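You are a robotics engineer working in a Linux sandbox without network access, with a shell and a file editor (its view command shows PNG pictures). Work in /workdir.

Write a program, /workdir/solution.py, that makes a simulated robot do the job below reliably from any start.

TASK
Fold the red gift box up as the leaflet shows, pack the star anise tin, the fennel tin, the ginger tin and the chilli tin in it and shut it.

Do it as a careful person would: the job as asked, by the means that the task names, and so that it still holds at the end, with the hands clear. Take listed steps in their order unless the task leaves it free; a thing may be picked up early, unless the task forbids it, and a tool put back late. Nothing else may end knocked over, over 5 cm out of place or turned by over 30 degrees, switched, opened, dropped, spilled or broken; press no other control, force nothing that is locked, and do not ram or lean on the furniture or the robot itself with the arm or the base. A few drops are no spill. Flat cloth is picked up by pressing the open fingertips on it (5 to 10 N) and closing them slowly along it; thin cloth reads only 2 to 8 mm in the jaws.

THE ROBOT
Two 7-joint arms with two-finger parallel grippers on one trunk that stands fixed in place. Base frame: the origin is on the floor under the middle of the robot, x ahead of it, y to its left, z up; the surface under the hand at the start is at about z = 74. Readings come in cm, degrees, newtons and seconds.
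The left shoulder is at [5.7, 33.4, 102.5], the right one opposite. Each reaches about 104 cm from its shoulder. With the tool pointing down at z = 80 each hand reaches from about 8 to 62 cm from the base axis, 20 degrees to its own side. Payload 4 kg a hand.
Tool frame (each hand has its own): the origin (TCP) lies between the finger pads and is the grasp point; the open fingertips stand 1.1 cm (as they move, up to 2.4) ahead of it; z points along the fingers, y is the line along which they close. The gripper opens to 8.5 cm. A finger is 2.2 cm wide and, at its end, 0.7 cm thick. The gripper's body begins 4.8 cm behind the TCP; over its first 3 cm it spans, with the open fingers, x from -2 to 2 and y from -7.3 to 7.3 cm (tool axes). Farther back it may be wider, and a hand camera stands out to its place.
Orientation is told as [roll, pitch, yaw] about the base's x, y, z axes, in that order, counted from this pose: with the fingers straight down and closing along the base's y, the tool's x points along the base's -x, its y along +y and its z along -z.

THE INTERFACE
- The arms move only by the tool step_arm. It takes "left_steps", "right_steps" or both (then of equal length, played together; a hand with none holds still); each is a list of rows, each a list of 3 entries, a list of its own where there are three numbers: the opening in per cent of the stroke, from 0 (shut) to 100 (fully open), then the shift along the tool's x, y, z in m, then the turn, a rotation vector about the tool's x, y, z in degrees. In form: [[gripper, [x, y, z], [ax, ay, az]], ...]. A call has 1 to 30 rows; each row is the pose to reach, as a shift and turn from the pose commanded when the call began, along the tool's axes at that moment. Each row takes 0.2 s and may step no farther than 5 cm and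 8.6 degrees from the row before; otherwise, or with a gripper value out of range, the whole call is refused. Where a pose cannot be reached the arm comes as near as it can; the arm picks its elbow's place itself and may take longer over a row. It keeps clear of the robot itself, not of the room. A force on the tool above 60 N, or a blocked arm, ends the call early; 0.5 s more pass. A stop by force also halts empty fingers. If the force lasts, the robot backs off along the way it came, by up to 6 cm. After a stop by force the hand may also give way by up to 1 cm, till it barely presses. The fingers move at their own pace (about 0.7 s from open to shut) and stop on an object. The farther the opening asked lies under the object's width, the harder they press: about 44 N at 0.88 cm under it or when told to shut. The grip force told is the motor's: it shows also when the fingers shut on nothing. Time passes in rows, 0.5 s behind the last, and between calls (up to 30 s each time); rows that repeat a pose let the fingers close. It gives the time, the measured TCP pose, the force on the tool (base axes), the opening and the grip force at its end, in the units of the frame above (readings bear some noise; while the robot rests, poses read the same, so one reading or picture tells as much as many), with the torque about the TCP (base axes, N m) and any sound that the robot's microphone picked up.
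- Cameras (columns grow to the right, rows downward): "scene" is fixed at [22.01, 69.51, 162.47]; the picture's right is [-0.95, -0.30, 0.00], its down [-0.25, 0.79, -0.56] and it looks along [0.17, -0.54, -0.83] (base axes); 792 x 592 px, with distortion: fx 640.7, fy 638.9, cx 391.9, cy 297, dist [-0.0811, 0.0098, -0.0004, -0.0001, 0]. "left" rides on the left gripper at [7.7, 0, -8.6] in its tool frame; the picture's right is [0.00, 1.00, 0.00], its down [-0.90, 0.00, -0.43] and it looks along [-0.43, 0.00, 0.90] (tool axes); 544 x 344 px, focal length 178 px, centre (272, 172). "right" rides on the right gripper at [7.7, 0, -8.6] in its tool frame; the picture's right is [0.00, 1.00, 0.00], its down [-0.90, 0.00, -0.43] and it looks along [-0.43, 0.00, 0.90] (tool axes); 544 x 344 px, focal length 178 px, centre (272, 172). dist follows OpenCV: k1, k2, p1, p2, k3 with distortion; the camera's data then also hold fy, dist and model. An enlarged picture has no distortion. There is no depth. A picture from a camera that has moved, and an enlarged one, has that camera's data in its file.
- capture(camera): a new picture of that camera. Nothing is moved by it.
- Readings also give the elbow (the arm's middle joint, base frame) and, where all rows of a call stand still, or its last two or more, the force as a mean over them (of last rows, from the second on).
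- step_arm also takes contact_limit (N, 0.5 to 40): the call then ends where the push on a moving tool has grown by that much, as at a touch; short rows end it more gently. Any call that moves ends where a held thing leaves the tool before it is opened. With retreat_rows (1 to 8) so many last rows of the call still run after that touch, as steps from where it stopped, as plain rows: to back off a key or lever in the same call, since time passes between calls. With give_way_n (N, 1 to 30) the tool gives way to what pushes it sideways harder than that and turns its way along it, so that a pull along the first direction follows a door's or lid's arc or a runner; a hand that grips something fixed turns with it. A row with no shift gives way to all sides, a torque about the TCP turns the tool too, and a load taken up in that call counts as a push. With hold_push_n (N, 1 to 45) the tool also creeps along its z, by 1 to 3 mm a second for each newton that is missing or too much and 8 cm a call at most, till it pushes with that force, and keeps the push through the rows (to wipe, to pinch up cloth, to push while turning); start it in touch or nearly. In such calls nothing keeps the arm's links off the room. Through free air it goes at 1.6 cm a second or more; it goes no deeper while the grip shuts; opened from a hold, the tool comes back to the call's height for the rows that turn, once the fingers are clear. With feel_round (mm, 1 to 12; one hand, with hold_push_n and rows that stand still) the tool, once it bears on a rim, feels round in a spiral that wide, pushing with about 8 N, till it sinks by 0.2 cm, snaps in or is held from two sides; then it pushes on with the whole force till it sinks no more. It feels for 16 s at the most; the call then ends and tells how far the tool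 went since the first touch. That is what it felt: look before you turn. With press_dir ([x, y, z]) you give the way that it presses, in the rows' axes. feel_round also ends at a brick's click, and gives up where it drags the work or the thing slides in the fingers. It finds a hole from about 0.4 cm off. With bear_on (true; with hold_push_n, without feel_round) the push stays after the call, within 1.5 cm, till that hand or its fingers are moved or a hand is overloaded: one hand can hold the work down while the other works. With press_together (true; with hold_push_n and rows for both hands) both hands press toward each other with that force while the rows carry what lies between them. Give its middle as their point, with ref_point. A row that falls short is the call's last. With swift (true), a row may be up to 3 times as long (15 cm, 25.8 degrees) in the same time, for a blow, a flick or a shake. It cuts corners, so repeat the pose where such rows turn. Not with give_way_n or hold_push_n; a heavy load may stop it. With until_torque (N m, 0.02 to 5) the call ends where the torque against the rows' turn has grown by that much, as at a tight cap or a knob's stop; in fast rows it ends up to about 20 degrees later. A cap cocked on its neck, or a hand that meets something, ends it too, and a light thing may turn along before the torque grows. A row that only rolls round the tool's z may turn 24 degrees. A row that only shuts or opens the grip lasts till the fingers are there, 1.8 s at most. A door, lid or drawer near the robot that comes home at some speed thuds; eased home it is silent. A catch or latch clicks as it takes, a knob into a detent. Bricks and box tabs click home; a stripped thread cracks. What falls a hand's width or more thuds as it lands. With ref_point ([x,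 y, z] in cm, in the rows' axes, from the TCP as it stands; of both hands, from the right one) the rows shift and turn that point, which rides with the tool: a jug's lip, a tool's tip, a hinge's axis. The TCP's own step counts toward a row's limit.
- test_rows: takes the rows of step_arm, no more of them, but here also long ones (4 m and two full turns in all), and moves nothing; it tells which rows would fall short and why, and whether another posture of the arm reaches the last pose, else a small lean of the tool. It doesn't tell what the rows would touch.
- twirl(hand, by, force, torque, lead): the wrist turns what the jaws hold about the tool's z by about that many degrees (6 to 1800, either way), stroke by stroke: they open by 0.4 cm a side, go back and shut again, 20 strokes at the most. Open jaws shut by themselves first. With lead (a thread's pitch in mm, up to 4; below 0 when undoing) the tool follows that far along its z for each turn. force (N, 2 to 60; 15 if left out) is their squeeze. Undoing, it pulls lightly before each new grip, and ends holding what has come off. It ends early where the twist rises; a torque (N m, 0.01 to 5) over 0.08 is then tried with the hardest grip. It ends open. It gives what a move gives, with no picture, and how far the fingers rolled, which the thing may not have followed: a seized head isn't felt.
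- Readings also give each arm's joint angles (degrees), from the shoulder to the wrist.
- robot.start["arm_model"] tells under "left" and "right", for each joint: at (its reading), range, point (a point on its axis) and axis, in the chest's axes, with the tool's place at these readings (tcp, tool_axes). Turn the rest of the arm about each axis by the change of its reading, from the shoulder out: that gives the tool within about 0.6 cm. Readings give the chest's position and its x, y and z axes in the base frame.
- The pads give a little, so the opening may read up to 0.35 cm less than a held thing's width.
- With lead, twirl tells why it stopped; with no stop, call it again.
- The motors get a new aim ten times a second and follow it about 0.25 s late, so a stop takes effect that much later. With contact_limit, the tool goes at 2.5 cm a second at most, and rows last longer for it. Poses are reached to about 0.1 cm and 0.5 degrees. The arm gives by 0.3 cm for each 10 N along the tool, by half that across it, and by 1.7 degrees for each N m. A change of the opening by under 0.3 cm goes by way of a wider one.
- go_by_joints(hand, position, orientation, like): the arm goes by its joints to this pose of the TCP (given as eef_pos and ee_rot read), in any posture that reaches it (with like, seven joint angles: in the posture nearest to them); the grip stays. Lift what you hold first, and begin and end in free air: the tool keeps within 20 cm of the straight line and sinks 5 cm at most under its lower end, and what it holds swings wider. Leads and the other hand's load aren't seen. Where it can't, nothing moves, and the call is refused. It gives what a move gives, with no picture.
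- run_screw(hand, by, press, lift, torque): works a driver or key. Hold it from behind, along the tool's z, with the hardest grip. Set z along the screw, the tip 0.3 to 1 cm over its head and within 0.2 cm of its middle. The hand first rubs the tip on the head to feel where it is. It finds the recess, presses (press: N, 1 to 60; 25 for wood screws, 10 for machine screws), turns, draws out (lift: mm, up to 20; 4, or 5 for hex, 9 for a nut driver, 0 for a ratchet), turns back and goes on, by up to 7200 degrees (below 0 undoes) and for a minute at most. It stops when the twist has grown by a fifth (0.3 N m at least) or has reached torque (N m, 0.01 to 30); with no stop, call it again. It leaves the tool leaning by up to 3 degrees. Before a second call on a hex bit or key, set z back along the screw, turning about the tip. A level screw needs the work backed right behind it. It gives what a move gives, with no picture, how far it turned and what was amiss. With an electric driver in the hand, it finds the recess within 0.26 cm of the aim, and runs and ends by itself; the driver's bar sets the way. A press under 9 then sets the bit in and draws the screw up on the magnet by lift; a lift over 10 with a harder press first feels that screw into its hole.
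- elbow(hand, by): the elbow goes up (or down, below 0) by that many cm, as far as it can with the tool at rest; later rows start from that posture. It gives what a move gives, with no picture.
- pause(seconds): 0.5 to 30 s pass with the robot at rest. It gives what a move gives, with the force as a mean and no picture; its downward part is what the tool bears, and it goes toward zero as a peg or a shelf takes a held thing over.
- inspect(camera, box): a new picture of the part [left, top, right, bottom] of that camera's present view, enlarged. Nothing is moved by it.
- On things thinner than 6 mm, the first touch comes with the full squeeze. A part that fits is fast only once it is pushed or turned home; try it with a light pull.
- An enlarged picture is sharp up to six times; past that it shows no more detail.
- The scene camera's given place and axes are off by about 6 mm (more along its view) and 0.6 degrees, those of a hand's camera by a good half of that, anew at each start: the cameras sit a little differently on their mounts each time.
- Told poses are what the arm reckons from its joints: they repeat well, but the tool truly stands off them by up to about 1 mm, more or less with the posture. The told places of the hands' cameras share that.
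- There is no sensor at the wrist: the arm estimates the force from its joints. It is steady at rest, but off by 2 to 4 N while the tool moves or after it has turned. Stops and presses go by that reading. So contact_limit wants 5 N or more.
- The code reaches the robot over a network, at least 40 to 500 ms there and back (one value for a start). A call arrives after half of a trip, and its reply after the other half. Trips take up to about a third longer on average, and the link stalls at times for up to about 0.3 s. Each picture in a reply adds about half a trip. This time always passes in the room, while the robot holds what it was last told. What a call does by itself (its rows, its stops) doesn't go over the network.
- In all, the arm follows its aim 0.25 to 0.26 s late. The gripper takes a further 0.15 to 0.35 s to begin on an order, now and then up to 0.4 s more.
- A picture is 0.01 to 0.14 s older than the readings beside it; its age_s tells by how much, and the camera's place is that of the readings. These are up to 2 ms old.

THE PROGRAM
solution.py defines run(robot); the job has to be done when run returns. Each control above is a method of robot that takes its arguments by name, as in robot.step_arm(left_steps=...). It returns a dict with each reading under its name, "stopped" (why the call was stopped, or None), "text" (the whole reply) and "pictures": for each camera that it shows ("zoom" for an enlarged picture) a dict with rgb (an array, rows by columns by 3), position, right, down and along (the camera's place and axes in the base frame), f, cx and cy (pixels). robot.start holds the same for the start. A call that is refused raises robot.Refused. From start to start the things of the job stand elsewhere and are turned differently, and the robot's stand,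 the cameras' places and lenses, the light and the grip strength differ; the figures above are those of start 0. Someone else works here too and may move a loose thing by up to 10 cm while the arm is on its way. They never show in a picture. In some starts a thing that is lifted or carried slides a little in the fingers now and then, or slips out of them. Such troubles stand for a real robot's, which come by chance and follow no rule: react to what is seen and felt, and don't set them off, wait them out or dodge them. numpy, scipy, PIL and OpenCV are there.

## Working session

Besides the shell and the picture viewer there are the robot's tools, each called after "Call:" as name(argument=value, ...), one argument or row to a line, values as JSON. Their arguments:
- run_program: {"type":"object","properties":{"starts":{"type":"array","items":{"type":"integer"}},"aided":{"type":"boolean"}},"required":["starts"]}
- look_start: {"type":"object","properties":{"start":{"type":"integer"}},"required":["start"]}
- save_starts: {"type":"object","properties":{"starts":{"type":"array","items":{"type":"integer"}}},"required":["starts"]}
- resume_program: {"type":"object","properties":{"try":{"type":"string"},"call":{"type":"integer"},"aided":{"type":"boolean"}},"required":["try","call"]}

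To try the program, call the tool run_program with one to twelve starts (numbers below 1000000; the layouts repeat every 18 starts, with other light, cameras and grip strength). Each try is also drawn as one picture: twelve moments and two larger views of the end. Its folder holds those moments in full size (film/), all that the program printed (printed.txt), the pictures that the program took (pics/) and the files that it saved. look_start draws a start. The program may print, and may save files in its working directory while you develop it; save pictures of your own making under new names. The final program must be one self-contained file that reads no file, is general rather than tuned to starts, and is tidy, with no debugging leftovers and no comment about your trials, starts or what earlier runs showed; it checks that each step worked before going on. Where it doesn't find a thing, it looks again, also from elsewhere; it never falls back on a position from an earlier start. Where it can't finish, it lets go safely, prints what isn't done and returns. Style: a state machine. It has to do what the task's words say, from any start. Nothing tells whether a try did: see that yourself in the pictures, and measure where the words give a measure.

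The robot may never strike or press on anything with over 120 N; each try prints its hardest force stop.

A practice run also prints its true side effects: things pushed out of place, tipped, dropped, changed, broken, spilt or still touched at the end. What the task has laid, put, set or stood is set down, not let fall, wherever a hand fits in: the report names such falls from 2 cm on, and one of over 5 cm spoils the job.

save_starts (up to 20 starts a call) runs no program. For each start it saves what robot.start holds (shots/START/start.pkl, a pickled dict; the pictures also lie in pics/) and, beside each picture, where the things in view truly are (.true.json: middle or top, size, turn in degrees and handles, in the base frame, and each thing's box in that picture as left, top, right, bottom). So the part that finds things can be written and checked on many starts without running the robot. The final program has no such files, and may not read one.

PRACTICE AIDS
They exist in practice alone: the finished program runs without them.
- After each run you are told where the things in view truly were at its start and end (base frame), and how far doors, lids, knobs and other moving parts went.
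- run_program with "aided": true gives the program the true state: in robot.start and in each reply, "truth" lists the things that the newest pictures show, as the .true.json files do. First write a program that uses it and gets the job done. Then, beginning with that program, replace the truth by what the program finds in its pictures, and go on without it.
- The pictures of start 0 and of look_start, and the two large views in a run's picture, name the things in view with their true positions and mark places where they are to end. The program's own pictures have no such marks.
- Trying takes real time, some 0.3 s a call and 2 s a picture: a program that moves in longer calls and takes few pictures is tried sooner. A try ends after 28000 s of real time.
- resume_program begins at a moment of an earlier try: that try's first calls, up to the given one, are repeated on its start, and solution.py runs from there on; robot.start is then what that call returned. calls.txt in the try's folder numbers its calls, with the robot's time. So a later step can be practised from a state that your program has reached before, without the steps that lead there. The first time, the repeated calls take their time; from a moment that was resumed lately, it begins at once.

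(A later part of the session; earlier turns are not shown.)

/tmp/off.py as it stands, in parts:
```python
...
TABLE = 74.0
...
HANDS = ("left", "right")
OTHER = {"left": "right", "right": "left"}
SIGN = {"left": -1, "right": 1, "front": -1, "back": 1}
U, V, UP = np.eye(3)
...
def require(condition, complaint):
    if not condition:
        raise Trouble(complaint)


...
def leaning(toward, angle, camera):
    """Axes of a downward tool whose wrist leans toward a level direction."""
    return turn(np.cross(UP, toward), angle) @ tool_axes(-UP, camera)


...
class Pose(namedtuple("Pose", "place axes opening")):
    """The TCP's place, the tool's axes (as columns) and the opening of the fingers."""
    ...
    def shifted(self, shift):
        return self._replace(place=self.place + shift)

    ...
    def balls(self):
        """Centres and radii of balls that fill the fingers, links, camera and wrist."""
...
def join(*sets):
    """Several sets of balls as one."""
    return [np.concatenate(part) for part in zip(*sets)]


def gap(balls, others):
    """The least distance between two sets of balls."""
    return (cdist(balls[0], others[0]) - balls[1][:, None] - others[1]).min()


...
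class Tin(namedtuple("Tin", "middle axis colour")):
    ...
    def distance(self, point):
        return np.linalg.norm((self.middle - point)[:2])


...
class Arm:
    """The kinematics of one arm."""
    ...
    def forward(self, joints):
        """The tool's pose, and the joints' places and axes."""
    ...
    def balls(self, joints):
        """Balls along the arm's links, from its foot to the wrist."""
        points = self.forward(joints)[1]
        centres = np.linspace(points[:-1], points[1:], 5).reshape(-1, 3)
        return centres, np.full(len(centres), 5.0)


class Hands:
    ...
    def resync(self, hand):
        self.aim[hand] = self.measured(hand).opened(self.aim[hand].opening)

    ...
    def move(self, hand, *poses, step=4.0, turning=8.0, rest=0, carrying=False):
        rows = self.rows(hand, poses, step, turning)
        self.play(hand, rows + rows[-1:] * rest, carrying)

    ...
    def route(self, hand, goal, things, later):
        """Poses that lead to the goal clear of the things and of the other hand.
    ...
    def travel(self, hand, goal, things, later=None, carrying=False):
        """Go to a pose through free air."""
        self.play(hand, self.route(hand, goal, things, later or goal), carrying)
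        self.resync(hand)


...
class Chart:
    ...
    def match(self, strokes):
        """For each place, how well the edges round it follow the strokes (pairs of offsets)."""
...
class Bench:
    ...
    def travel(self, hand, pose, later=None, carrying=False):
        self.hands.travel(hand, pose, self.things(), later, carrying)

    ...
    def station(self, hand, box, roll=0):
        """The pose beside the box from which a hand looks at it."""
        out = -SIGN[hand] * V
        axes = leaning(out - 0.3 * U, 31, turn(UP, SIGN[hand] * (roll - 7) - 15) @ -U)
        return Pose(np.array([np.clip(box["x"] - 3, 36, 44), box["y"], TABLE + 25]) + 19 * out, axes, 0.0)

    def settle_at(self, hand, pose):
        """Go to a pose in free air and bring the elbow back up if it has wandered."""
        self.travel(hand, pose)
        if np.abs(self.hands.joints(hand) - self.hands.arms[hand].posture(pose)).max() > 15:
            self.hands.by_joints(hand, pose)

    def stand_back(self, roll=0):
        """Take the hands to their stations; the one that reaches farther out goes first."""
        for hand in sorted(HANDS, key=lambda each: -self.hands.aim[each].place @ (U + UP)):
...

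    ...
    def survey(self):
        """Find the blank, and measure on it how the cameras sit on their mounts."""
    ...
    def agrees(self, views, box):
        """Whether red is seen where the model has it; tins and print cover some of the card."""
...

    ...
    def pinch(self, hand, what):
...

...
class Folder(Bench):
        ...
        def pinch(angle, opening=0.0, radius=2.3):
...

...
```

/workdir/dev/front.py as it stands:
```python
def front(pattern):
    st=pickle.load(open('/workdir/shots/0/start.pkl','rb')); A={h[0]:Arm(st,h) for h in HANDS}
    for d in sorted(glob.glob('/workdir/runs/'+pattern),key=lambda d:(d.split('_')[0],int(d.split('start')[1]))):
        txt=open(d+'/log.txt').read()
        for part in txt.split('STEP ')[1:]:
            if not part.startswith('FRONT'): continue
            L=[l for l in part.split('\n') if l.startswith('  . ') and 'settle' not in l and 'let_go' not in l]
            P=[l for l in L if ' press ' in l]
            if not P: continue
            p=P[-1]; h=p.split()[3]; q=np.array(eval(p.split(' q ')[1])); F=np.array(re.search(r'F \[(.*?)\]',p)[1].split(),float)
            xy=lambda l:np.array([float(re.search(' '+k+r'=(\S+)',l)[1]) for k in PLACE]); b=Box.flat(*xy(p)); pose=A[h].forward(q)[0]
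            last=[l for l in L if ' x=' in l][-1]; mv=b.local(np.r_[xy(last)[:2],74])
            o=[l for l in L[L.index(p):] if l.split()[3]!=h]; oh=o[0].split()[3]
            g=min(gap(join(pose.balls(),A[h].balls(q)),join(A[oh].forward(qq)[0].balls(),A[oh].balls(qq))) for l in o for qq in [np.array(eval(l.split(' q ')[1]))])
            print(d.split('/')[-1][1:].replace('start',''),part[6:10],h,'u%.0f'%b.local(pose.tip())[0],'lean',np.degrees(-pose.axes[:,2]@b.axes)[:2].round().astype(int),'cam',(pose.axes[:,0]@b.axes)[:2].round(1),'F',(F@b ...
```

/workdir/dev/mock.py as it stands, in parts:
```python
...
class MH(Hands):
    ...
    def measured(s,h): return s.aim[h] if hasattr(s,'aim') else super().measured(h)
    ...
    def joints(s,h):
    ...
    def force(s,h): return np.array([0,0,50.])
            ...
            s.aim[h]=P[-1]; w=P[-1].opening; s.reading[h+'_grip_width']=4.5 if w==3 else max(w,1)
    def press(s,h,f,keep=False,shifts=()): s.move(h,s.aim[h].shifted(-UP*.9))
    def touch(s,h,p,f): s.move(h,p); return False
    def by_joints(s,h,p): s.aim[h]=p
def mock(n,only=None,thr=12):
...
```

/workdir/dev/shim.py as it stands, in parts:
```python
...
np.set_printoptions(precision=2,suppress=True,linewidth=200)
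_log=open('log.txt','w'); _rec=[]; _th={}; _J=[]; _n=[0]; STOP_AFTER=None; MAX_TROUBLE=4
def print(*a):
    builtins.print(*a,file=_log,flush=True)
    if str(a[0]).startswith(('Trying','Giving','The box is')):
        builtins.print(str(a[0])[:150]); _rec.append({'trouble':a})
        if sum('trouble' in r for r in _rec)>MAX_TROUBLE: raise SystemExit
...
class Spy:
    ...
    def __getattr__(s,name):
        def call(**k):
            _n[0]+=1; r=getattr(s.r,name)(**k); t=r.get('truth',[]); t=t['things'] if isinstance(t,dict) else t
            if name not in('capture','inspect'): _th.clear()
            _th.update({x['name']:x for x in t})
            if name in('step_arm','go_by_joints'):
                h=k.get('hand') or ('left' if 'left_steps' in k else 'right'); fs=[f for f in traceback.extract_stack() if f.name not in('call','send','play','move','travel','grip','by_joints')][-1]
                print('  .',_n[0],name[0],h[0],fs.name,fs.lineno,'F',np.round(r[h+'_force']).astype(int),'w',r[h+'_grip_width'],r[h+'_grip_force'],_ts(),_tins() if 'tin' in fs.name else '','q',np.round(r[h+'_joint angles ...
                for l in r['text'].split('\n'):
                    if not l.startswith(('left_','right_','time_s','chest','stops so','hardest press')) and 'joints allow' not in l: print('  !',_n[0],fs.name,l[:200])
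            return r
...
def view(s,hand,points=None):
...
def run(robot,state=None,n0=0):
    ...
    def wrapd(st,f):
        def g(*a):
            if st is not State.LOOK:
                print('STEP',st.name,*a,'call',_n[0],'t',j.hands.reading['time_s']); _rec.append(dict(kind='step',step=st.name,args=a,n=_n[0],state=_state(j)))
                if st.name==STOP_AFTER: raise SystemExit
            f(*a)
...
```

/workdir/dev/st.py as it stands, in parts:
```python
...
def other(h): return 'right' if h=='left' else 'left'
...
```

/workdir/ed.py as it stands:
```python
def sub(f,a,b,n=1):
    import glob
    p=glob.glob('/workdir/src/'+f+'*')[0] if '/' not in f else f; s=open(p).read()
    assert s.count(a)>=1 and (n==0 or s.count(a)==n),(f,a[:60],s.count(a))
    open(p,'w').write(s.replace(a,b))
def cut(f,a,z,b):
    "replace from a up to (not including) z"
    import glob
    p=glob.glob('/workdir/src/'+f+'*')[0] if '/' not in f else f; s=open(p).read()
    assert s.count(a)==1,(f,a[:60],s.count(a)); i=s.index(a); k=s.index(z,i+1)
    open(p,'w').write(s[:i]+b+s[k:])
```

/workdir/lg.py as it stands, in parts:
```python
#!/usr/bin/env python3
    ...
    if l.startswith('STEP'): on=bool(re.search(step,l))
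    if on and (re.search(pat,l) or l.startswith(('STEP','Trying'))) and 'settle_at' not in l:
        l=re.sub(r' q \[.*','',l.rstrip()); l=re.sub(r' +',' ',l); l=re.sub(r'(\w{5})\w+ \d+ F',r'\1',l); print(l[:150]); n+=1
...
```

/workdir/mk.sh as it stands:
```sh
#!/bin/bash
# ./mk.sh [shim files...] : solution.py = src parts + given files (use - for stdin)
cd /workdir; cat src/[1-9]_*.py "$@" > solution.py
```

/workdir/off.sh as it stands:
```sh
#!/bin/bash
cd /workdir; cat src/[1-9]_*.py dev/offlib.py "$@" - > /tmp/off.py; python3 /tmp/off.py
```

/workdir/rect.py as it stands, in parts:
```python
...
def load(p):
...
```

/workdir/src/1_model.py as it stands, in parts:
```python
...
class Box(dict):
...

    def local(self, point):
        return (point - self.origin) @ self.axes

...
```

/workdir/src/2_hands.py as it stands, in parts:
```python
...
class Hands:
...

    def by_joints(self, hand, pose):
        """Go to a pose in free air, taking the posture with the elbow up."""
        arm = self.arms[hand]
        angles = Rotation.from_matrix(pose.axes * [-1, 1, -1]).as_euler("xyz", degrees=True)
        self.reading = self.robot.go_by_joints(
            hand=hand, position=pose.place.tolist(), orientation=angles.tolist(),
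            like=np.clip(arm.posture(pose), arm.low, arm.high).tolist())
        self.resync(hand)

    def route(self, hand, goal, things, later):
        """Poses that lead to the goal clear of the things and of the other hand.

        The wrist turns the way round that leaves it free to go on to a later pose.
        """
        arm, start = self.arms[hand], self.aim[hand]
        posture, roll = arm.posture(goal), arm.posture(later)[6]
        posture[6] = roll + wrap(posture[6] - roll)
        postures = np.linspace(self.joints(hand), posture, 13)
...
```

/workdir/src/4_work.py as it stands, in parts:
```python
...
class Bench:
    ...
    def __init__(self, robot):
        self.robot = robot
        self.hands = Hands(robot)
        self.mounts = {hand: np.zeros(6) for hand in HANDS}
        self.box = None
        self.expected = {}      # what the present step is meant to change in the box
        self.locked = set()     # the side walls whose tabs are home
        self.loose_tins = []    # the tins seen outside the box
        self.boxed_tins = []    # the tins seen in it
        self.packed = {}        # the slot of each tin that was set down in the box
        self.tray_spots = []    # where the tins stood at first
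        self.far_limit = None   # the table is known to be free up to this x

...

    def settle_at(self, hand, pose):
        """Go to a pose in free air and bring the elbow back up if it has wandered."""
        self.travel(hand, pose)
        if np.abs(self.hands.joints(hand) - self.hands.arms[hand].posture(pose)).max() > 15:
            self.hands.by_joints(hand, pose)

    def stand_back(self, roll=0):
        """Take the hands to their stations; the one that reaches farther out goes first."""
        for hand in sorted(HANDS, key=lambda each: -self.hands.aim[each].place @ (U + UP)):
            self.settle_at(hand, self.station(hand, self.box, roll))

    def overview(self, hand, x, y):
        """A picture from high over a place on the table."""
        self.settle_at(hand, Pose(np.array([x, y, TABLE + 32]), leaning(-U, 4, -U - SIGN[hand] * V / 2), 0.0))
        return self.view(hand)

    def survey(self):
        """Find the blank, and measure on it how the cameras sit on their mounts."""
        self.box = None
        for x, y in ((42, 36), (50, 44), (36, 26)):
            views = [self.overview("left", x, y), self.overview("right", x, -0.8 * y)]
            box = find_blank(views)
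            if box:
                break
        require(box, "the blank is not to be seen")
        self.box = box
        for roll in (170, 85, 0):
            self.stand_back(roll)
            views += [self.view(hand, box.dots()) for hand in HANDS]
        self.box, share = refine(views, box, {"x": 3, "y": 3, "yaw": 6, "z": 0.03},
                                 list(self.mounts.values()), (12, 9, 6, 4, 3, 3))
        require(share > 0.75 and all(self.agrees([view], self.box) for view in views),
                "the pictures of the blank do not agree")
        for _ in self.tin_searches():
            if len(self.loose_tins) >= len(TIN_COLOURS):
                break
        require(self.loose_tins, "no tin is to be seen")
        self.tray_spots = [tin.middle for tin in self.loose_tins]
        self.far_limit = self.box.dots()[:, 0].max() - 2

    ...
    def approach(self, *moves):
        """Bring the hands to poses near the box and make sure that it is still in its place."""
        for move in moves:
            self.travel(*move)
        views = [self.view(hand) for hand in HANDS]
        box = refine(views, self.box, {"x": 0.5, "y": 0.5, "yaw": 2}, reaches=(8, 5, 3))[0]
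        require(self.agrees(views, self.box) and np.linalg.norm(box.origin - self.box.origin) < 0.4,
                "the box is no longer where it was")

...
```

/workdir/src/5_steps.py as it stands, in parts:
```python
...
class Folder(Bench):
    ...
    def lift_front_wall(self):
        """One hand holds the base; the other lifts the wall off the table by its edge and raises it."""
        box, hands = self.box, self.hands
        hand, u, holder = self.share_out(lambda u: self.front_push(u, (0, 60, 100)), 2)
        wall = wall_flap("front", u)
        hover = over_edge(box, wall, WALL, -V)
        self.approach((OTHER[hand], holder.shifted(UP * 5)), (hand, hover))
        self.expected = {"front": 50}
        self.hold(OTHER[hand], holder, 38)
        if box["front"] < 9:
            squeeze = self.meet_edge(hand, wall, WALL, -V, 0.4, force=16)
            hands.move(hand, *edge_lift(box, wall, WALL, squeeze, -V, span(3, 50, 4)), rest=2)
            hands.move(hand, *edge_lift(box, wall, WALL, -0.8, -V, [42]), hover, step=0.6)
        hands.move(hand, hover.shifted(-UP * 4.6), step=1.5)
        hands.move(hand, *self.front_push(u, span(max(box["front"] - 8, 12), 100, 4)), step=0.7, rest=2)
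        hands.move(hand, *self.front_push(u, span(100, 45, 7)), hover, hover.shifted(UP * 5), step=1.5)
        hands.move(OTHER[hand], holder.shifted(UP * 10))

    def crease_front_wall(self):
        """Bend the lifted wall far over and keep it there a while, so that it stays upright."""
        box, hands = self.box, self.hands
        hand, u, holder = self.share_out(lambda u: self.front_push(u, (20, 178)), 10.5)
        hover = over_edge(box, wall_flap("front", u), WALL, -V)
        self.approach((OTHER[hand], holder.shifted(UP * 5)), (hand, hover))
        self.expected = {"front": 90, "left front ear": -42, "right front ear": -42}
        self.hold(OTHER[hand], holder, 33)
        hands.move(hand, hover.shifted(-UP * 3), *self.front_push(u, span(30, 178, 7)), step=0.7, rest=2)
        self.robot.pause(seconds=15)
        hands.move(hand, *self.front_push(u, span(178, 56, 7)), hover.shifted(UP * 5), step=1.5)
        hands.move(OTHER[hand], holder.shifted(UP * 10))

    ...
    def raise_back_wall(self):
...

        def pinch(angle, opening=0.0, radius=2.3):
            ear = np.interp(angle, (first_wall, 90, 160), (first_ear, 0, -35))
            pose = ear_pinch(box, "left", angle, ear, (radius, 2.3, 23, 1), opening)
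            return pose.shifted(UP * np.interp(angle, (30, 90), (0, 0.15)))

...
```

```bash
cd /workdir; python3 - <<'E'
from ed import *
cut('2','''    def by_joints(self, hand, pose):''','''    def route(''','''    def raise_elbow(self, hand):
        """In free air, bring an arm whose elbow has wandered back into its usual posture."""
        arm, pose = self.arms[hand], self.aim[hand]
        posture = np.clip(arm.posture(pose), arm.low, arm.high)
        if np.abs(self.joints(hand) - posture).max() < 15:
            return
        angles = Rotation.from_matrix(pose.axes * [-1, 1, -1]).as_euler("xyz", degrees=True)
        try:
            self.reading = self.robot.go_by_joints(hand=hand, position=pose.place.tolist(),
                                                   orientation=angles.tolist(), like=posture.tolist())
        except self.robot.Refused as refusal:
            print(f"The {hand} arm keeps its posture: {refusal}")
        self.resync(hand)

''')
cut('4','''    def settle_at(''','''    def survey(''','''    def stand_back(self, roll=0):
        """Take the hands to their stations, the one that reaches farther out first if it can."""
        order = sorted(HANDS, key=lambda each: -self.hands.aim[each].place @ (U + UP))
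        try:
            self.travel(order[0], self.station(order[0], self.box, roll))
            order.pop(0)
        except Trouble as trouble:
            print(f"The {order[0]} hand waits for the other one: {trouble}")
        for hand in reversed(order):
            self.travel(hand, self.station(hand, self.box, roll))
        for hand in HANDS:
            self.hands.raise_elbow(hand)

    def overview(self, hand, x, y):
        """A picture from high over a place on the table."""
        self.travel(hand, Pose(np.array([x, y, TABLE + 32]), leaning(-U, 4, -U - SIGN[hand] * V / 2), 0.0))
        self.hands.raise_elbow(hand)
        return self.view(hand)

''')
sub('4','''        self.far_limit = None ''','''        self.doubted = None     # the box as it was known when it last seemed to be gone
        self.far_limit = None ''')
cut('4','''        require(self.agrees(views, self.box) and np.linalg.norm(box.origin''','''    def pinch(''','''        in_place = self.agrees(views, self.box) and box.distance(self.box) < 0.4
        confirmed = self.doubted and self.doubted.distance(self.box) < 0.25
        self.doubted = None if in_place or confirmed else self.box
        require(not self.doubted, "the box is no longer where it was")

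    def hold(self, hand, pose, force, brace=None):
        """Hold the box down with the shut fingers, braced if need be against a sideways force."""
        hands = self.hands
        hands.move(hand, pose.shifted(UP * 1.0), step=2)
        hands.press(hand, force, keep=True)
        for _ in range(0 if brace is None else 3):
            excess = (hands.force(hand) - self.box.axes @ brace) * (1, 1, 0)
            if np.linalg.norm(excess) > 3:
                hands.press(hand, force, keep=True, shifts=np.outer((0.3, 0.6, 1, 1, 1), excess * 0.03))
        height = hands.measured(hand).place[2] - pose.place[2]
        require(abs(height) < 1 and hands.force(hand)[2] > force / 2, "the box is not held")

''')
sub('1','''    def local(self, point):''','''    def distance(self, other):
        return np.linalg.norm(self.origin - other.origin)

    def local(self, point):''')
sub('5','self.hold(OTHER[hand], holder, 38)','self.hold(OTHER[hand], holder, 38, brace=5 * V)')
sub('5','self.hold(OTHER[hand], holder, 33)','self.hold(OTHER[hand], holder, 33, brace=5 * V)')
sub('dev/shim.py',"""            _n[0]+=1; r=getattr(s.r,name)(**k); t=""","""            r=getattr(s.r,name)(**k); _n[0]+=1; t=""")
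sub('dev/shim.py',"'by_joints')][-1]","'raise_elbow')][-1]")
sub('dev/shim.py',"('Trying','Giving','The box is')","('Trying','Giving','The ')")
sub('dev/shim.py',"MAX_TROUBLE=4","MAX_TROUBLE=9")
sub('./lg.py',"'settle_at' not in l","not re.search('settle_at|stand_back|overview',l[:24])")
sub('dev/mock.py',"    def by_joints(s,h,p): s.aim[h]=p","    def raise_elbow(s,h): pass")
sub('dev/front.py',"'settle' not in l","'settle' not in l and 'stand_back' not in l")
sub('dev/mock.py',"def press(s,h,f,keep=False,shifts=()): s.move(h,s.aim[h].shifted(-UP*.9))","def press(s,h,f,keep=False,shifts=()): len(shifts) or s.move(h,s.aim[h].shifted(-UP*.9))")
E
cat dev/resume.py; grep -n "STEP FRONT" runs/062_start{24,34}/log.txt
```

```text
"resume.py run call [extra python lines]: stub that resumes the state machine at a recorded step"
import sys,pickle
run,n=sys.argv[1],int(sys.argv[2])
r=[r for r in pickle.load(open(f'/workdir/runs/{run}/rec.pkl','rb')) if r.get('kind')=='step' and r['n']==n][0]
st=dict(r['state']); s=int(run.split('start')[1].split('_')[0])
import os
st['arm_model']=pickle.load(open(f'/workdir/shots/{s if os.path.exists(f"/workdir/shots/{s}") else 0}/start.pkl','rb'))['arm_model']
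print(f'_run=run\ndef run(robot): _run(robot,{st!r},{n})'.replace('np.float64',''))
runs/062_start24/log.txt:23:STEP FRONT_EDGE call 28 t 93.0
runs/062_start24/log.txt:48:STEP FRONT_WALL call 53 t 171.0
runs/062_start24/log.txt:76:STEP FRONT_WALL call 80 t 257.7
runs/062_start34/log.txt:21:STEP FRONT_EDGE call 26 t 83.1
runs/062_start34/log.txt:44:STEP FRONT_EDGE call 47 t 141.3
runs/062_start34/log.txt:67:STEP FRONT_EDGE call 68 t 190.9
runs/062_start34/log.txt:92:STEP FRONT_WALL call 93 t 254.5
```

```bash
cd /workdir; sed -i "s/if st.name==STOP_AFTER/if st.name in (STOP_AFTER or '').split()/" dev/shim.py; echo "STOP_AFTER='SLIDE HANDLE'" | ./mk.sh dev/shim.py - ; python3 -c "import solution"
```

```text
(no output)
```

Call:
run_program(
  starts=[24,34,31],
  aided=true,
)

```text
start 24: the program ran to its end; ended at 249 s after 73 calls; force stops 0; side effects: none; picture: runs/063_start24/film.png
truly, at the start (base frame, cm): red gift box middle [31.2, 26.7, 74.1], turned -91.0 degrees; star anise tin middle [42.8, -4.3, 76.0], turned -35.0 degrees; red gift box inside top [31.6, 26.7, 74.3], turned -91.0 degrees; fennel tin middle [35.0, -3.7, 76.0], turned -10.0 degrees; ginger tin middle [42.2, -12.1, 76.0], turned 15.0 degrees; chilli tin middle [34.4, -11.5, 76.0], turned 40.0 degrees; red gift box left lid wing middle [49.6, 37.9, 74.1], turned to 0.0 degrees (shut 90.0, open 0.0); red gift box left back ear middle [40.4, 39.3, 74.1], turned to 0.0 degrees (shut 90.0, open 0.0); red gift box lid middle [49.4, 26.5, 74.1], turned to -0.0 degrees (shut 90.0, open 0.0); spice tray middle [38.6, -7.9, 74.6], turned -5.0 degrees; red gift box back wall middle [40.4, 26.6, 74.1], turned to -0.0 degrees (shut 90.0, open 0.0); red gift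 box tuck flap middle [58.1, 26.4, 74.1], turned to -0.0 degrees (shut 90.0, open 0.0); red gift box left outer wall middle [31.3, 40.1, 74.1], turned to 0.0 degrees (shut 90.0, open 0.0); red gift box left wall top middle [31.3, 43.4, 74.1], turned to 0.0 degrees (shut 90.0, open 0.0); red gift box right inner wall middle [31.0, 6.5, 74.1], turned to 0.0 degrees (shut 90.0, open 0.0); red gift box left inner wall middle [31.4, 46.8, 74.1], turned to 0.0 degrees (shut 90.0, open 0.0)
truly, at the end (base frame, cm): red gift box middle [31.1, 27.0, 74.2], turned -92.0 degrees; star anise tin middle [42.8, -4.3, 76.0], turned -35.0 degrees; red gift box inside top [31.5, 27.0, 74.3], turned -92.0 degrees; fennel tin middle [35.0, -3.7, 76.0], turned -10.0 degrees; ginger tin middle [42.2, -12.1, 76.0], turned 15.0 degrees; chilli tin middle [34.4, -11.5, 76.0], turned 40.0 degrees; red gift box left inner wall middle [31.8, 47.1, 74.2], turned to -0.0 degrees (shut 90.0, open 0.0); red gift box left wall top middle [31.7, 43.8, 74.2], turned to 0.0 degrees (shut 90.0, open 0.0); red gift box left outer wall middle [31.6, 40.4, 74.2], turned to 0.0 degrees (shut 90.0, open 0.0); red gift box left front ear middle [23.9, 39.3, 77.3], turned to -42.4 degrees (shut 90.0, open 0.0); red gift box left back ear middle [40.6, 39.4, 74.2], turned to 0.2 degrees (shut 90.0, open 0.0); red gift box right inner wall middle [30.4, 6.9, 74.2], turned to -0.0 degrees (shut 90.0, open 0.0); red gift box right wall top middle [30.5, 10.3, 74.2], turned to -0.0 degrees (shut 90.0, open 0.0); red gift box right back ear middle [39.7, 14.0, 74.2], turned to 0.2 degrees (shut 90.0, open 0.0); red gift box right outer wall middle [30.6, 13.6, 74.2], turned to 0.0 degrees (shut 90.0, open 0.0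); red gift box right front ear middle [23.0, 15.3, 77.3], turned to -42.4 degrees (shut 90.0, open 0.0)
truly, parts that move: red gift box left lid wing turns from 90 (shut) to 0 (open) degrees: 0 at the start, 0 to 0.3 on the way, 0.3 at the end; red gift box left back ear turns from 90 (shut) to 0 (open) degrees: 0 at the start, 0 to 0.2 on the way, 0.2 at the end; red gift box lid turns from 90 (shut) to 0 (open) degrees: -0 at the start, -0 to 0.2 on the way, 0.1 at the end; red gift box back wall turns from 90 (shut) to 0 (open) degrees: -0 at the start, -0.1 to -0 on the way, -0 at the end; red gift box tuck flap turns from 90 (shut) to 0 (open) degrees: -0 at the start, -0 to -0 on the way, -0 at the end; red gift box left outer wall turns from 90 (shut) to 0 (open) degrees: 0 at the start, 0 to 0 on the way, 0 at the end; red gift box left wall top turns from 90 (shut) to 0 (open) degrees: 0 at the start, 0 to 0 on the way, 0 at the end; red gift box right inner wall turns from 90 (shut) to 0 (open) degrees: 0 at the start, 0 to 0 on the way, -0 at the end

start 34: the program ran to its end; ended at 233 s after 71 calls; force stops 0; side effects: none; picture: runs/063_start34/film.png
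truly, at the start (base frame, cm): red gift box middle [36.0, 17.2, 74.1], turned -112.0 degrees; star anise tin middle [36.9, -26.8, 76.0], turned -125.0 degrees; red gift box inside top [36.3, 17.0, 74.3], turned -112.0 degrees; fennel tin middle [37.6, -19.1, 76.0], turned -100.0 degrees; ginger tin middle [29.2, -26.2, 76.0], turned -75.0 degrees; chilli tin middle [29.8, -18.4, 76.0], turned -50.0 degrees; red t-shirt middle [63.8, -33.2, 78.8], its own corners (two of the hem, then the upper outer ends) [[73.2, -32.4, 74.7], [62.8, -35.1, 74.6], [71.9, -20.3, 75.6], [70.7, -39.2, 74.5]], the middle of its top edge [52.8, -30.0, 74.9], 12% lying open; red gift box back wall middle [44.5, 13.7, 74.1], turned to -0.0 degrees (shut 90.0, open 0.0); spice tray middle [33.4, -22.6, 74.6], turned -95.0 degrees; red gift box lid middle [52.9, 10.3, 74.1], turned to 0.0 degrees (shut 90.0, open 0.0); red gift box left back ear middle [49.2, 25.6, 74.1], turned to 0.0 degrees (shut 90.0, open 0.0); red gift box right back ear middle [39.6, 2.0, 74.1], turned to 0.0 degrees (shut 90.0, open 0.0); red gift box left outer wall middle [41.0, 29.6, 74.1], turned to 0.0 degrees (shut 90.0, open 0.0); red gift box left lid wing middle [57.3, 20.9, 74.1], turned to 0.0 degrees (shut 90.0, open 0.0); red gift box right lid wing middle [48.7, -0.3, 74.1], turned to 0.0 degrees (shut 90.0, open 0.0); red gift box right outer wall middle [30.9, 4.8, 74.1], turned to 0.0 degrees (shut 90.0, open 0.0)
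truly, at the end (base frame, cm): red gift box middle [35.6, 17.3, 74.2], turned -112.0 degrees; star anise tin middle [36.9, -26.8, 76.0], turned -125.0 degrees; red gift box inside top [36.0, 17.1, 74.3], turned -112.0 degrees; fennel tin middle [37.6, -19.1, 76.0], turned -100.0 degrees; ginger tin middle [29.2, -26.2, 76.0], turned -75.0 degrees; chilli tin middle [29.8, -18.4, 76.0], turned -50.0 degrees; red gift box left front ear middle [33.1, 31.3, 77.3], turned to -43.1 degrees (shut 90.0, open 0.0); red gift box left wall top middle [42.0, 32.8, 74.2], turned to 0.0 degrees (shut 90.0, open 0.0); red gift box left inner wall middle [43.3, 35.9, 74.2], turned to -0.0 degrees (shut 90.0, open 0.0); red gift box left outer wall middle [40.7, 29.7, 74.2], turned to 0.0 degrees (shut 90.0, open 0.0); red gift box right back ear middle [39.1, 2.1, 74.2], turned to 0.2 degrees (shut 90.0, open 0.0); red gift box right wall top middle [29.2, 1.8, 74.2], turned to -0.0 degrees (shut 90.0, open 0.0); red gift box right inner wall middle [27.9, -1.3, 74.2], turned to -0.0 degrees (shut 90.0, open 0.0); red gift box right outer wall middle [30.5, 4.9, 74.2], turned to 0.0 degrees (shut 90.0, open 0.0); red gift box front wall middle [30.3, 19.5, 77.2], turned to 96.7 degrees (shut 90.0, open 0.0); red gift box right front ear middle [24.0, 9.1, 77.3], turned to -43.1 degrees (shut 90.0, open 0.0)
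truly, parts that move: red gift box back wall turns from 90 (shut) to 0 (open) degrees: -0 at the start, -0.1 to -0 on the way, -0 at the end; red gift box lid turns from 90 (shut) to 0 (open) degrees: 0 at the start, 0 to 0.2 on the way, 0 at the end; red gift box left back ear turns from 90 (shut) to 0 (open) degrees: 0 at the start, 0 to 0.1 on the way, 0.1 at the end; red gift box right back ear turns from 90 (shut) to 0 (open) degrees: 0 at the start, 0 to 0.2 on the way, 0.2 at the end; red gift box left outer wall turns from 90 (shut) to 0 (open) degrees: 0 at the start, 0 to 0 on the way, 0 at the end; red gift box left lid wing turns from 90 (shut) to 0 (open) degrees: 0 at the start, 0 to 0.3 on the way, 0.3 at the end; red gift box right lid wing turns from 90 (shut) to 0 (open) degrees: 0 at the start, 0 to 0.4 on the way, 0.4 at the end; red gift box right outer wall turns from 90 (shut) to 0 (open) degrees: 0 at the start, 0 to 0 on the way, 0 at the end

start 31: the program ran to its end; ended at 231 s after 67 calls; force stops 0; side effects: none; picture: runs/063_start31/film.png
truly, at the start (base frame, cm): red gift box middle [39.1, 8.7, 74.1], turned -106.0 degrees; star anise tin middle [43.8, -35.4, 76.0], turned -126.0 degrees; red gift box inside top [39.5, 8.6, 74.3], turned -106.0 degrees; fennel tin middle [44.6, -27.6, 76.0], turned -101.0 degrees; ginger tin middle [36.0, -34.6, 76.0], turned -76.0 degrees; chilli tin middle [36.8, -26.8, 76.0], turned -51.0 degrees; red gift box back wall middle [48.0, 6.2, 74.1], turned to -0.0 degrees (shut 90.0, open 0.0); red gift box lid middle [56.7, 3.7, 74.1], turned to -0.0 degrees (shut 90.0, open 0.0); red gift box right back ear middle [44.3, -6.0, 74.1], turned to 0.0 degrees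 (shut 90.0, open 0.0); red gift box right outer wall middle [35.4, -4.2, 74.1], turned to 0.0 degrees (shut 90.0, open 0.0); red gift box left back ear middle [51.3, 18.5, 74.1], turned to 0.0 degrees (shut 90.0, open 0.0); red gift box right lid wing middle [53.6, -7.3, 74.1], turned to 0.0 degrees (shut 90.0, open 0.0); red gift box front wall middle [30.3, 11.2, 74.1], turned to 0.0 degrees (shut 90.0, open 0.0); red t-shirt middle [68.8, -38.3, 78.8], its own corners (two of the hem, then the upper outer ends) [[78.2, -37.4, 74.7], [67.8, -40.2, 74.6], [76.9, -25.3, 75.6], [75.7, -44.2, 74.5]], the middle of its top edge [57.8, -35.0, 74.9], 12% lying open; red gift box left outer wall middle [42.8, 21.6, 74.1], turned to 0.0 degrees (shut 90.0, open 0.0); red gift box right wall top middle [34.5, -7.4, 74.1], turned to 0.0 degrees (shut 90.0, open 0.0)
truly, at the end (base frame, cm): red gift box middle [39.0, 8.9, 74.2], turned -106.0 degrees; star anise tin middle [43.8, -35.4, 76.0], turned -126.0 degrees; red gift box inside top [39.4, 8.8, 74.3], turned -106.0 degrees; fennel tin middle [44.6, -27.6, 76.0], turned -101.0 degrees; ginger tin middle [36.0, -34.6, 76.0], turned -76.0 degrees; chilli tin middle [36.8, -26.8, 76.0], turned -51.0 degrees; red gift box left front ear middle [35.0, 22.6, 77.3], turned to -42.8 degrees (shut 90.0, open 0.0); red gift box left wall top middle [43.7, 25.0, 74.2], turned to 0.0 degrees (shut 90.0, open 0.0); red gift box right inner wall middle [33.5, -10.4, 74.2], turned to -0.0 degrees (shut 90.0, open 0.0); red gift box left inner wall middle [44.6, 28.2, 74.2], turned to 0.0 degrees (shut 90.0, open 0.0); red gift box right front ear middle [28.4, -0.5, 77.3], turned to -42.8 degrees (shut 90.0, open 0.0); red gift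 box right wall top middle [34.4, -7.2, 74.2], turned to 0.0 degrees (shut 90.0, open 0.0); red gift box left outer wall middle [42.7, 21.8, 74.2], turned to 0.0 degrees (shut 90.0, open 0.0); red gift box right outer wall middle [35.3, -4.0, 74.2], turned to 0.0 degrees (shut 90.0, open 0.0); red gift box right back ear middle [44.2, -5.8, 74.2], turned to 0.1 degrees (shut 90.0, open 0.0); red gift box front wall middle [33.5, 10.5, 77.2], turned to 96.7 degrees (shut 90.0, open 0.0)
truly, parts that move: red gift box back wall turns from 90 (shut) to 0 (open) degrees: -0 at the start, -0.1 to -0 on the way, -0 at the end; red gift box lid turns from 90 (shut) to 0 (open) degrees: -0 at the start, -0 to 0.2 on the way, 0.1 at the end; red gift box right back ear turns from 90 (shut) to 0 (open) degrees: 0 at the start, 0 to 0.1 on the way, 0.1 at the end; red gift box right outer wall turns from 90 (shut) to 0 (open) degrees: 0 at the start, 0 to 0 on the way, 0 at the end; red gift box left back ear turns from 90 (shut) to 0 (open) degrees: 0 at the start, 0 to 0.3 on the way, 0.3 at the end; red gift box right lid wing turns from 90 (shut) to 0 (open) degrees: 0 at the start, 0 to 0 on the way, -0 at the end; red gift box front wall turns from 90 (shut) to 0 (open) degrees: 0 at the start, 0 to 161.5 on the way, 96.7 at the end; red gift box left outer wall turns from 90 (shut) to 0 (open) degrees: 0 at the start, 0 to 0 on the way, 0 at the end
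```

```bash
cd /workdir; for s in 24 34 31; do ./lg.py 063_start$s FRONT 'press|meet_|crease|lift_.*F=[3-9]|!' 40 | cut -c1-100; done
```

```text
STEP FRONT_EDGE call 28 t 93.0
 . 35 s l press 457 F [-3 2 35] w 0.0 26.8 x=31.2 y=26.7 yaw=-90.6 
 . 36 s l press 457 F [-1 -1 38] w 0.0 26.3 x=31.2 y=26.7 yaw=-90.6 
 . 37 s l press 457 F [ 1 0 40] w 0.0 26.3 x=31.2 y=26.7 yaw=-90.6 
 . 38 s l press 457 F [ 3 1 37] w 0.0 26.4 x=31.2 y=26.7 yaw=-90.6 
 . 39 s r meet_ [ 0 -1 1] w 0.0 29.8 x=31.2 y=26.7 yaw=-90.6 
 . 40 s r meet_ [ 0 -2 0] w 0.0 29.6 x=31.2 y=26.7 yaw=-90.6 
 ! 40 meet_edge right hand out of reach, approached as far as the arm can: row 3 (row 3: the arm wou
 . 41 s r meet_ [ 1 -2 0] w 0.0 29.7 x=31.2 y=26.7 yaw=-90.6 
 ! 41 meet_edge right hand out of reach, approached as far as the arm can: row 1 (row 1: the arm wou
 . 42 s r meet_ [-4 -1 3] w 0.0 27.1 x=31.2 y=26.7 yaw=-90.6 
 . 43 s r meet_ [-10 -1 3] w 0.0 26.7 x=31.2 y=26.7 yaw=-90.6 
 . 44 s r meet_ [-14 -1 4] w 0.0 26.8 x=31.2 y=26.7 yaw=-90.6 
 . 45 s r lift_ [-14 -2 7] w 0.0 27.1 F=41 x=31.2 y=26.7 yaw=-90.6 
 . 48 s r lift_ [-4 -2 0] w 0.0 27.1 F=97 x=31.2 y=26.7 yaw=-90.6 
 . 49 s r lift_ [1 0 0] w 0.0 29.6 F=50 x=31.2 y=26.7 yaw=-90.6 
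 . 50 s l lift_ [-1 1 0] w 0.0 20.4 F=50 x=31.0 y=26.7 yaw=-90.6 
STEP FRONT_WALL call 55 t 175.3
 . 61 s l press 457 F [-8 2 33] w 0.0 27.0 F=50 x=31.0 y=26.7 yaw=-90.6 
 . 62 s l press 457 F [-3 2 31] w 0.0 26.5 F=50 x=31.0 y=26.7 yaw=-90.6 
 . 63 s l press 457 F [-1 0 32] w 0.0 27.0 F=50 x=31.0 y=26.7 yaw=-90.6 
 . 64 s l press 457 F [ 1 1 34] w 0.0 26.6 F=50 x=31.0 y=26.7 yaw=-90.6 
 . 65 s r creas [-18 -10 30] w 0.0 27.2 F=144 lfe=-12 rfe=-12 x=31.3 y=27.0 yaw=-91.7 
 . 66 s r creas [-17 -12 32] w 0.0 27.1 F=150 lfe=-29 rfe=-29 x=31.3 y=27.0 yaw=-91.7 
 . 68 s r creas [ 1 -1 0] w 0.0 30.0 F=97 rfe=-42 x=31.3 y=27.0 yaw=-91.7 
 . 69 s l creas [-1 2 -1] w 0.0 20.3 F=96 lfe=-42 rfe=-42 x=31.1 y=27.0 yaw=-91.7 
STEP FRONT_EDGE call 26 t 83.1
 . 33 s l press 457 F [-8 1 37] w 0.0 20.0 x=36.0 y=17.2 yaw=-112.2 
 . 34 s l press 457 F [-4 -1 37] w 0.0 20.1 x=36.0 y=17.2 yaw=-112.2 
 . 35 s l press 457 F [-2 0 39] w 0.0 20.2 x=36.0 y=17.2 yaw=-112.2 
 . 36 s l press 457 F [ 2 1 38] w 0.0 20.3 x=36.0 y=17.2 yaw=-112.2 
 . 37 s r meet_ [0 1 3] w 0.0 24.3 x=36.0 y=17.2 yaw=-112.2 
 . 38 s r meet_ [-7 4 2] w 0.0 20.4 x=36.0 y=17.2 yaw=-112.2 
 . 39 s r meet_ [-10 4 2] w 0.0 19.6 x=36.0 y=17.2 yaw=-112.2 
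 . 40 s r meet_ [-12 7 1] w 0.0 20.0 x=36.0 y=17.2 yaw=-111.7 
 . 41 s r meet_ [-14 8 1] w 0.0 19.9 x=36.0 y=17.2 yaw=-111.7 
 . 42 s r lift_ [-15 6 6] w 0.0 20.4 F=44 x=36.0 y=17.2 yaw=-111.7 
 . 45 s r lift_ [-5 3 1] w 0.0 20.6 F=98 x=36.0 y=17.2 yaw=-111.7 
 . 46 s r lift_ [0 1 1] w 0.0 23.7 F=50 x=36.0 y=17.2 yaw=-111.7 
 . 47 s l lift_ [-2 -2 0] w 0.0 22.6 F=50 x=35.8 y=17.2 yaw=-112.2 
STEP FRONT_WALL call 52 t 161.5
 . 58 s l press 457 F [-10 1 32] w 0.0 20.5 F=50 x=35.8 y=17.2 yaw=-112.2 
 . 59 s l press 457 F [-4 1 32] w 0.0 20.2 F=50 x=35.8 y=17.2 yaw=-112.2 
 . 60 s l press 457 F [-2 0 33] w 0.0 19.8 F=50 x=35.8 y=17.2 yaw=-112.2 
 . 61 s l press 457 F [ 1 -2 33] w 0.0 19.7 F=50 x=35.8 y=17.2 yaw=-112.2 
 . 62 s r creas [-22 -4 32] w 0.0 20.1 F=144 lfe=-12 rfe=-12 x=35.8 y=17.2 yaw=-112.2 
 . 63 s r creas [-22 -6 38] w 0.0 20.3 F=150 lfe=-27 rfe=-27 x=35.8 y=17.2 yaw=-112.2 
 . 65 s r creas [-1 0 0] w 0.0 24.5 F=97 rfe=-43 x=35.8 y=17.2 yaw=-112.2 
 . 66 s l creas [-2 0 1] w 0.0 22.4 F=97 lfe=-43 rfe=-43 x=35.6 y=17.3 yaw=-112.4 
STEP FRONT_EDGE call 23 t 77.5
 . 30 s l press 457 F [-4 5 38] w 0.0 11.1 x=39.1 y=8.7 yaw=-105.7 
 . 31 s l press 457 F [-1 2 37] w 0.0 11.3 x=39.1 y=8.7 yaw=-105.7 
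 . 32 s l press 457 F [ 1 2 38] w 0.0 11.5 x=39.1 y=8.7 yaw=-105.7 
 . 33 s l press 457 F [ 4 0 37] w 0.0 11.1 x=39.1 y=8.7 yaw=-105.7 
 . 34 s r meet_ [-1 3 0] w 0.0 16.7 x=39.1 y=8.7 yaw=-105.7 
 . 35 s r meet_ [-8 2 3] w 0.0 10.7 x=39.1 y=8.7 yaw=-105.7 
 . 36 s r meet_ [-11 3 4] w 0.0 11.6 x=39.1 y=8.7 yaw=-105.7 
 . 37 s r meet_ [-14 3 3] w 0.0 10.7 x=39.1 y=8.7 yaw=-105.7 
 . 38 s r lift_ [-15 3 4] w 0.0 11.4 F=40 x=39.2 y=8.7 yaw=-105.7 
 . 41 s r lift_ [-7 2 0] w 0.0 10.4 F=96 x=39.2 y=8.7 yaw=-105.7 
 . 42 s r lift_ [-2 0 0] w 0.0 17.2 F=49 x=39.2 y=8.7 yaw=-105.7 
 . 43 s l lift_ [3 2 2] w 0.0 16.9 F=49 x=39.1 y=8.8 yaw=-105.7 
STEP FRONT_WALL call 48 t 157.3
 . 54 s l press 457 F [-5 6 31] w 0.0 10.8 F=49 x=39.1 y=8.8 yaw=-105.7 
 . 55 s l press 457 F [-1 0 31] w 0.0 10.8 F=49 x=39.1 y=8.8 yaw=-105.7 
 . 56 s l press 457 F [ 1 1 33] w 0.0 10.7 F=49 x=39.1 y=8.8 yaw=-105.7 
 . 57 s l press 457 F [ 2 2 33] w 0.0 11.4 F=49 x=39.1 y=8.8 yaw=-105.7 
 . 58 s r creas [-21 -5 34] w 0.0 11.3 F=144 lfe=-12 rfe=-12 x=39.2 y=8.8 yaw=-106.3 
 . 59 s r creas [-20 -4 36] w 0.0 10.8 F=151 lfe=-29 rfe=-29 x=39.2 y=8.8 yaw=-106.3 
 . 61 s r creas [-1 1 -1] w 0.0 17.2 F=97 lfe=-43 x=39.2 y=8.9 yaw=-106.3 
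 . 62 s l creas [3 1 3] w 0.0 16.3 F=97 lfe=-43 rfe=-43 x=39.0 y=8.9 yaw=-106.3 
```

```bash
cd /workdir; sed -i 's/excess \* 0.03))/excess * 0.04))/' src/4_work.py; grep -A1 -E '^  \. (39|40|41|42) ' runs/063_start24/log.txt | cut -c1-230; ./off.sh <<'E'
st=pickle.load(open('/workdir/shots/24/start.pkl','rb')); A={h[0]:Arm(st,h) for h in HANDS}
for l in open('runs/063_start24/log.txt'):
    if re.match(r'  \. (38|39|40|41|42|43|45|46|47) ',l):
        q=np.array(eval(l.split(' q ')[1])); p,pts,_=A[l.split()[3]].forward(q); print(l.split()[1],p.place.round(1),pts[[0,1,3,5]].round(0).tolist(), round(gap(p.balls(),A['l'].balls(np.array([0,0,0,0,0,0,0.]))),1))
E
```

```text
  . 39 s r meet_edge 1104 F [ 0 -1  1] w 0.0 29.8 x=31.2 y=26.7 yaw=-90.6  q [52, 67, -58, 76, 58, 68, 64]
  . 40 s r meet_edge 1105 F [ 0 -2  0] w 0.0 29.6 x=31.2 y=26.7 yaw=-90.6  q [52, 67, -58, 76, 58, 67, 64]
  ! 40 meet_edge right hand out of reach, approached as far as the arm can: row 3 (row 3: the arm would meet the robot's body; short by 0.5 cm and 0.0 degrees)
  . 41 s r meet_edge 1105 F [ 1 -2  0] w 0.0 29.7 x=31.2 y=26.7 yaw=-90.6  q [52, 67, -58, 76, 58, 67, 64]
  ! 41 meet_edge right hand out of reach, approached as far as the arm can: row 1 (row 1: the arm would meet the robot's body; short by 0.6 cm and 0.0 degrees)
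  . 42 s r meet_edge 1105 F [-4 -1  3] w 0.0 27.1 x=31.2 y=26.7 yaw=-90.6  q [52, 68, -58, 76, 58, 67, 65]
  . 43 s r meet_edge 1111 F [-10  -1   3] w 0.0 26.7 x=31.2 y=26.7 yaw=-90.6  q [52, 68, -58, 76, 57, 67, 66]
38 [33.3 23.8 76.8] [[6.0, 33.0, 90.0], [6.0, 34.0, 102.0], [29.0, 37.0, 137.0], [33.0, 30.0, 107.0]] 17.3
39 [18.  23.2 77.1] [[6.0, -33.0, 90.0], [6.0, -33.0, 102.0], [30.0, -3.0, 119.0], [18.0, 23.0, 108.0]] 2.3
40 [17.8 23.7 77.1] [[6.0, -33.0, 90.0], [6.0, -33.0, 102.0], [30.0, -3.0, 119.0], [18.0, 23.0, 108.0]] 2.0
41 [17.8 23.7 77.1] [[6.0, -33.0, 90.0], [6.0, -33.0, 102.0], [30.0, -3.0, 119.0], [18.0, 23.0, 108.0]] 2.0
42 [17.5 23.4 76.2] [[6.0, -33.0, 90.0], [6.0, -33.0, 102.0], [31.0, -3.0, 119.0], [18.0, 23.0, 107.0]] 2.1
43 [17.1 23.2 76.2] [[6.0, -33.0, 90.0], [6.0, -33.0, 102.0], [31.0, -3.0, 119.0], [18.0, 23.0, 107.0]] 2.1
45 [18.7 23.1 80.3] [[6.0, -33.0, 90.0], [6.0, -33.0, 102.0], [31.0, -5.0, 121.0], [20.0, 23.0, 111.0]] 3.3
46 [17.3 22.9 80.9] [[6.0, -33.0, 90.0], [6.0, -33.0, 102.0], [30.0, -4.0, 121.0], [17.0, 23.0, 112.0]] 2.1
47 [17.1 23.4 76.6] [[6.0, -33.0, 90.0], [6.0, -33.0, 102.0], [30.0, -3.0, 119.0], [17.0, 23.0, 108.0]] 1.7
```

View /workdir/runs/063_start24/film.png

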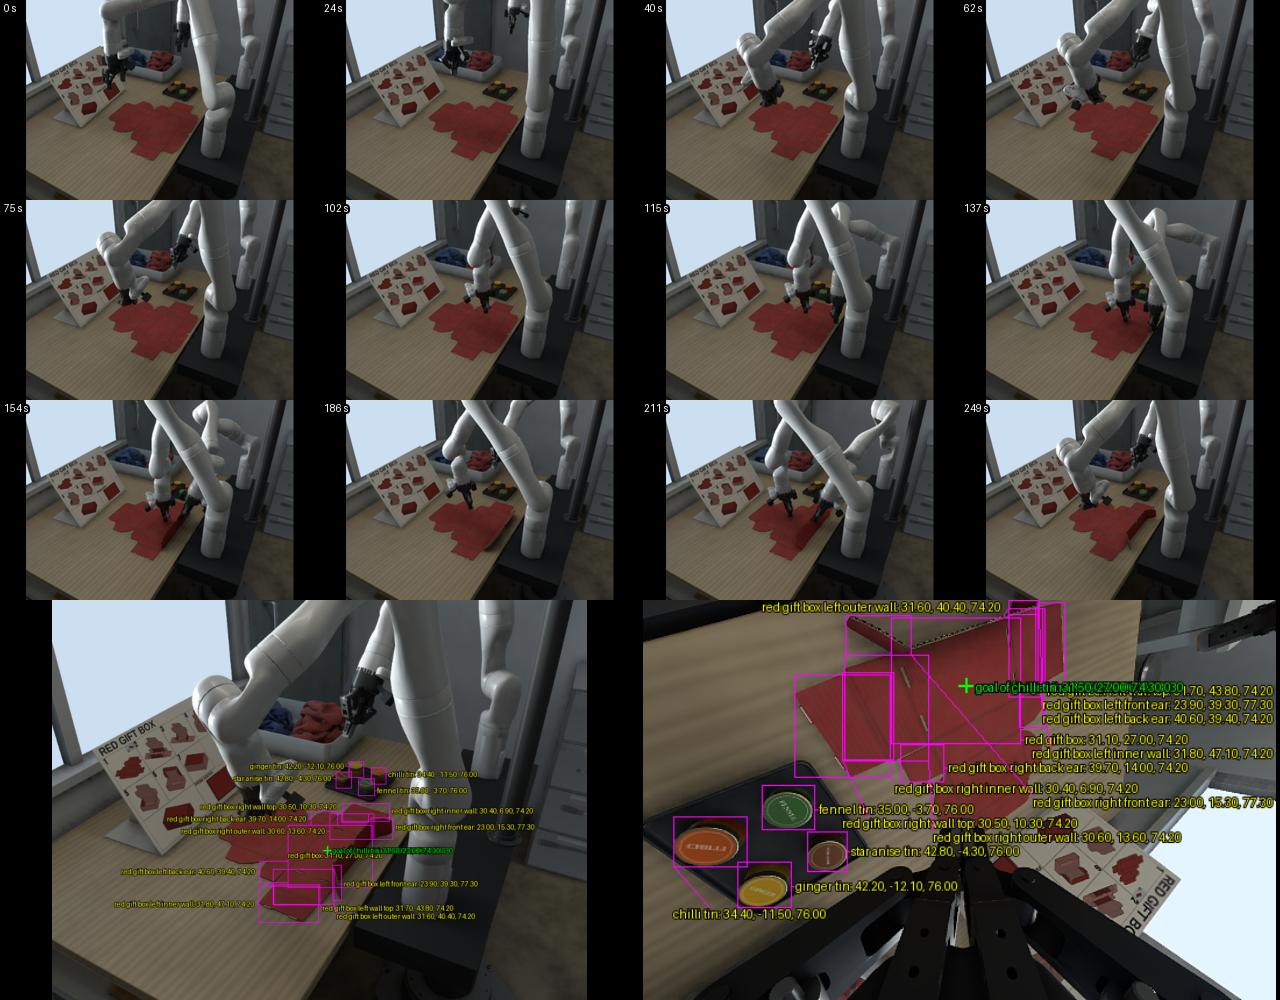

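```bash
cd /workdir; cat /tmp/so.py | head -20; python3 - <<'E'
from ed import *
sub('2','''        centres = np.linspace(points[:-1], points[1:], 5).reshape(-1, 3)
        return centres, np.full(len(centres), 5.0)''','''        links = np.linspace(points[:-1], points[1:], 5).reshape(-1, 3)
        foot = np.linspace((*points[0, :2], TABLE), points[0], 5)
        return join((foot, np.full(len(foot), 6.0)), (links, np.full(len(links), 5.0)))''')
E
./off.sh dev/mock.py < /tmp/so.py; nproc
```

```text
_so=Folder.share_out
def so(s,*a):
    r=_so(s,*a); print(r[0],r[1],'cross',round(SIGN[r[0]]*(a[0](r[1])[0].place[1]-r[2].place[1])),'ease',round(s.ease({r[0]:a[0](r[1]),OTHER[r[0]]:[r[2]]})),end="; "); return r
Folder.share_out=so
n=int(sys.argv[1]); print(n,end=': '); mock(n,[State.FRONT_EDGE,State.FRONT_WALL]); print()
2Traceback (most recent call last):
  File "/tmp/off.py", line 1772, in <module>
    n=int(sys.argv[1]); print(n,end=': '); mock(n,[State.FRONT_EDGE,State.FRONT_WALL]); print()
          ~~~~~~~~^^^
IndexError: list index out of range
```

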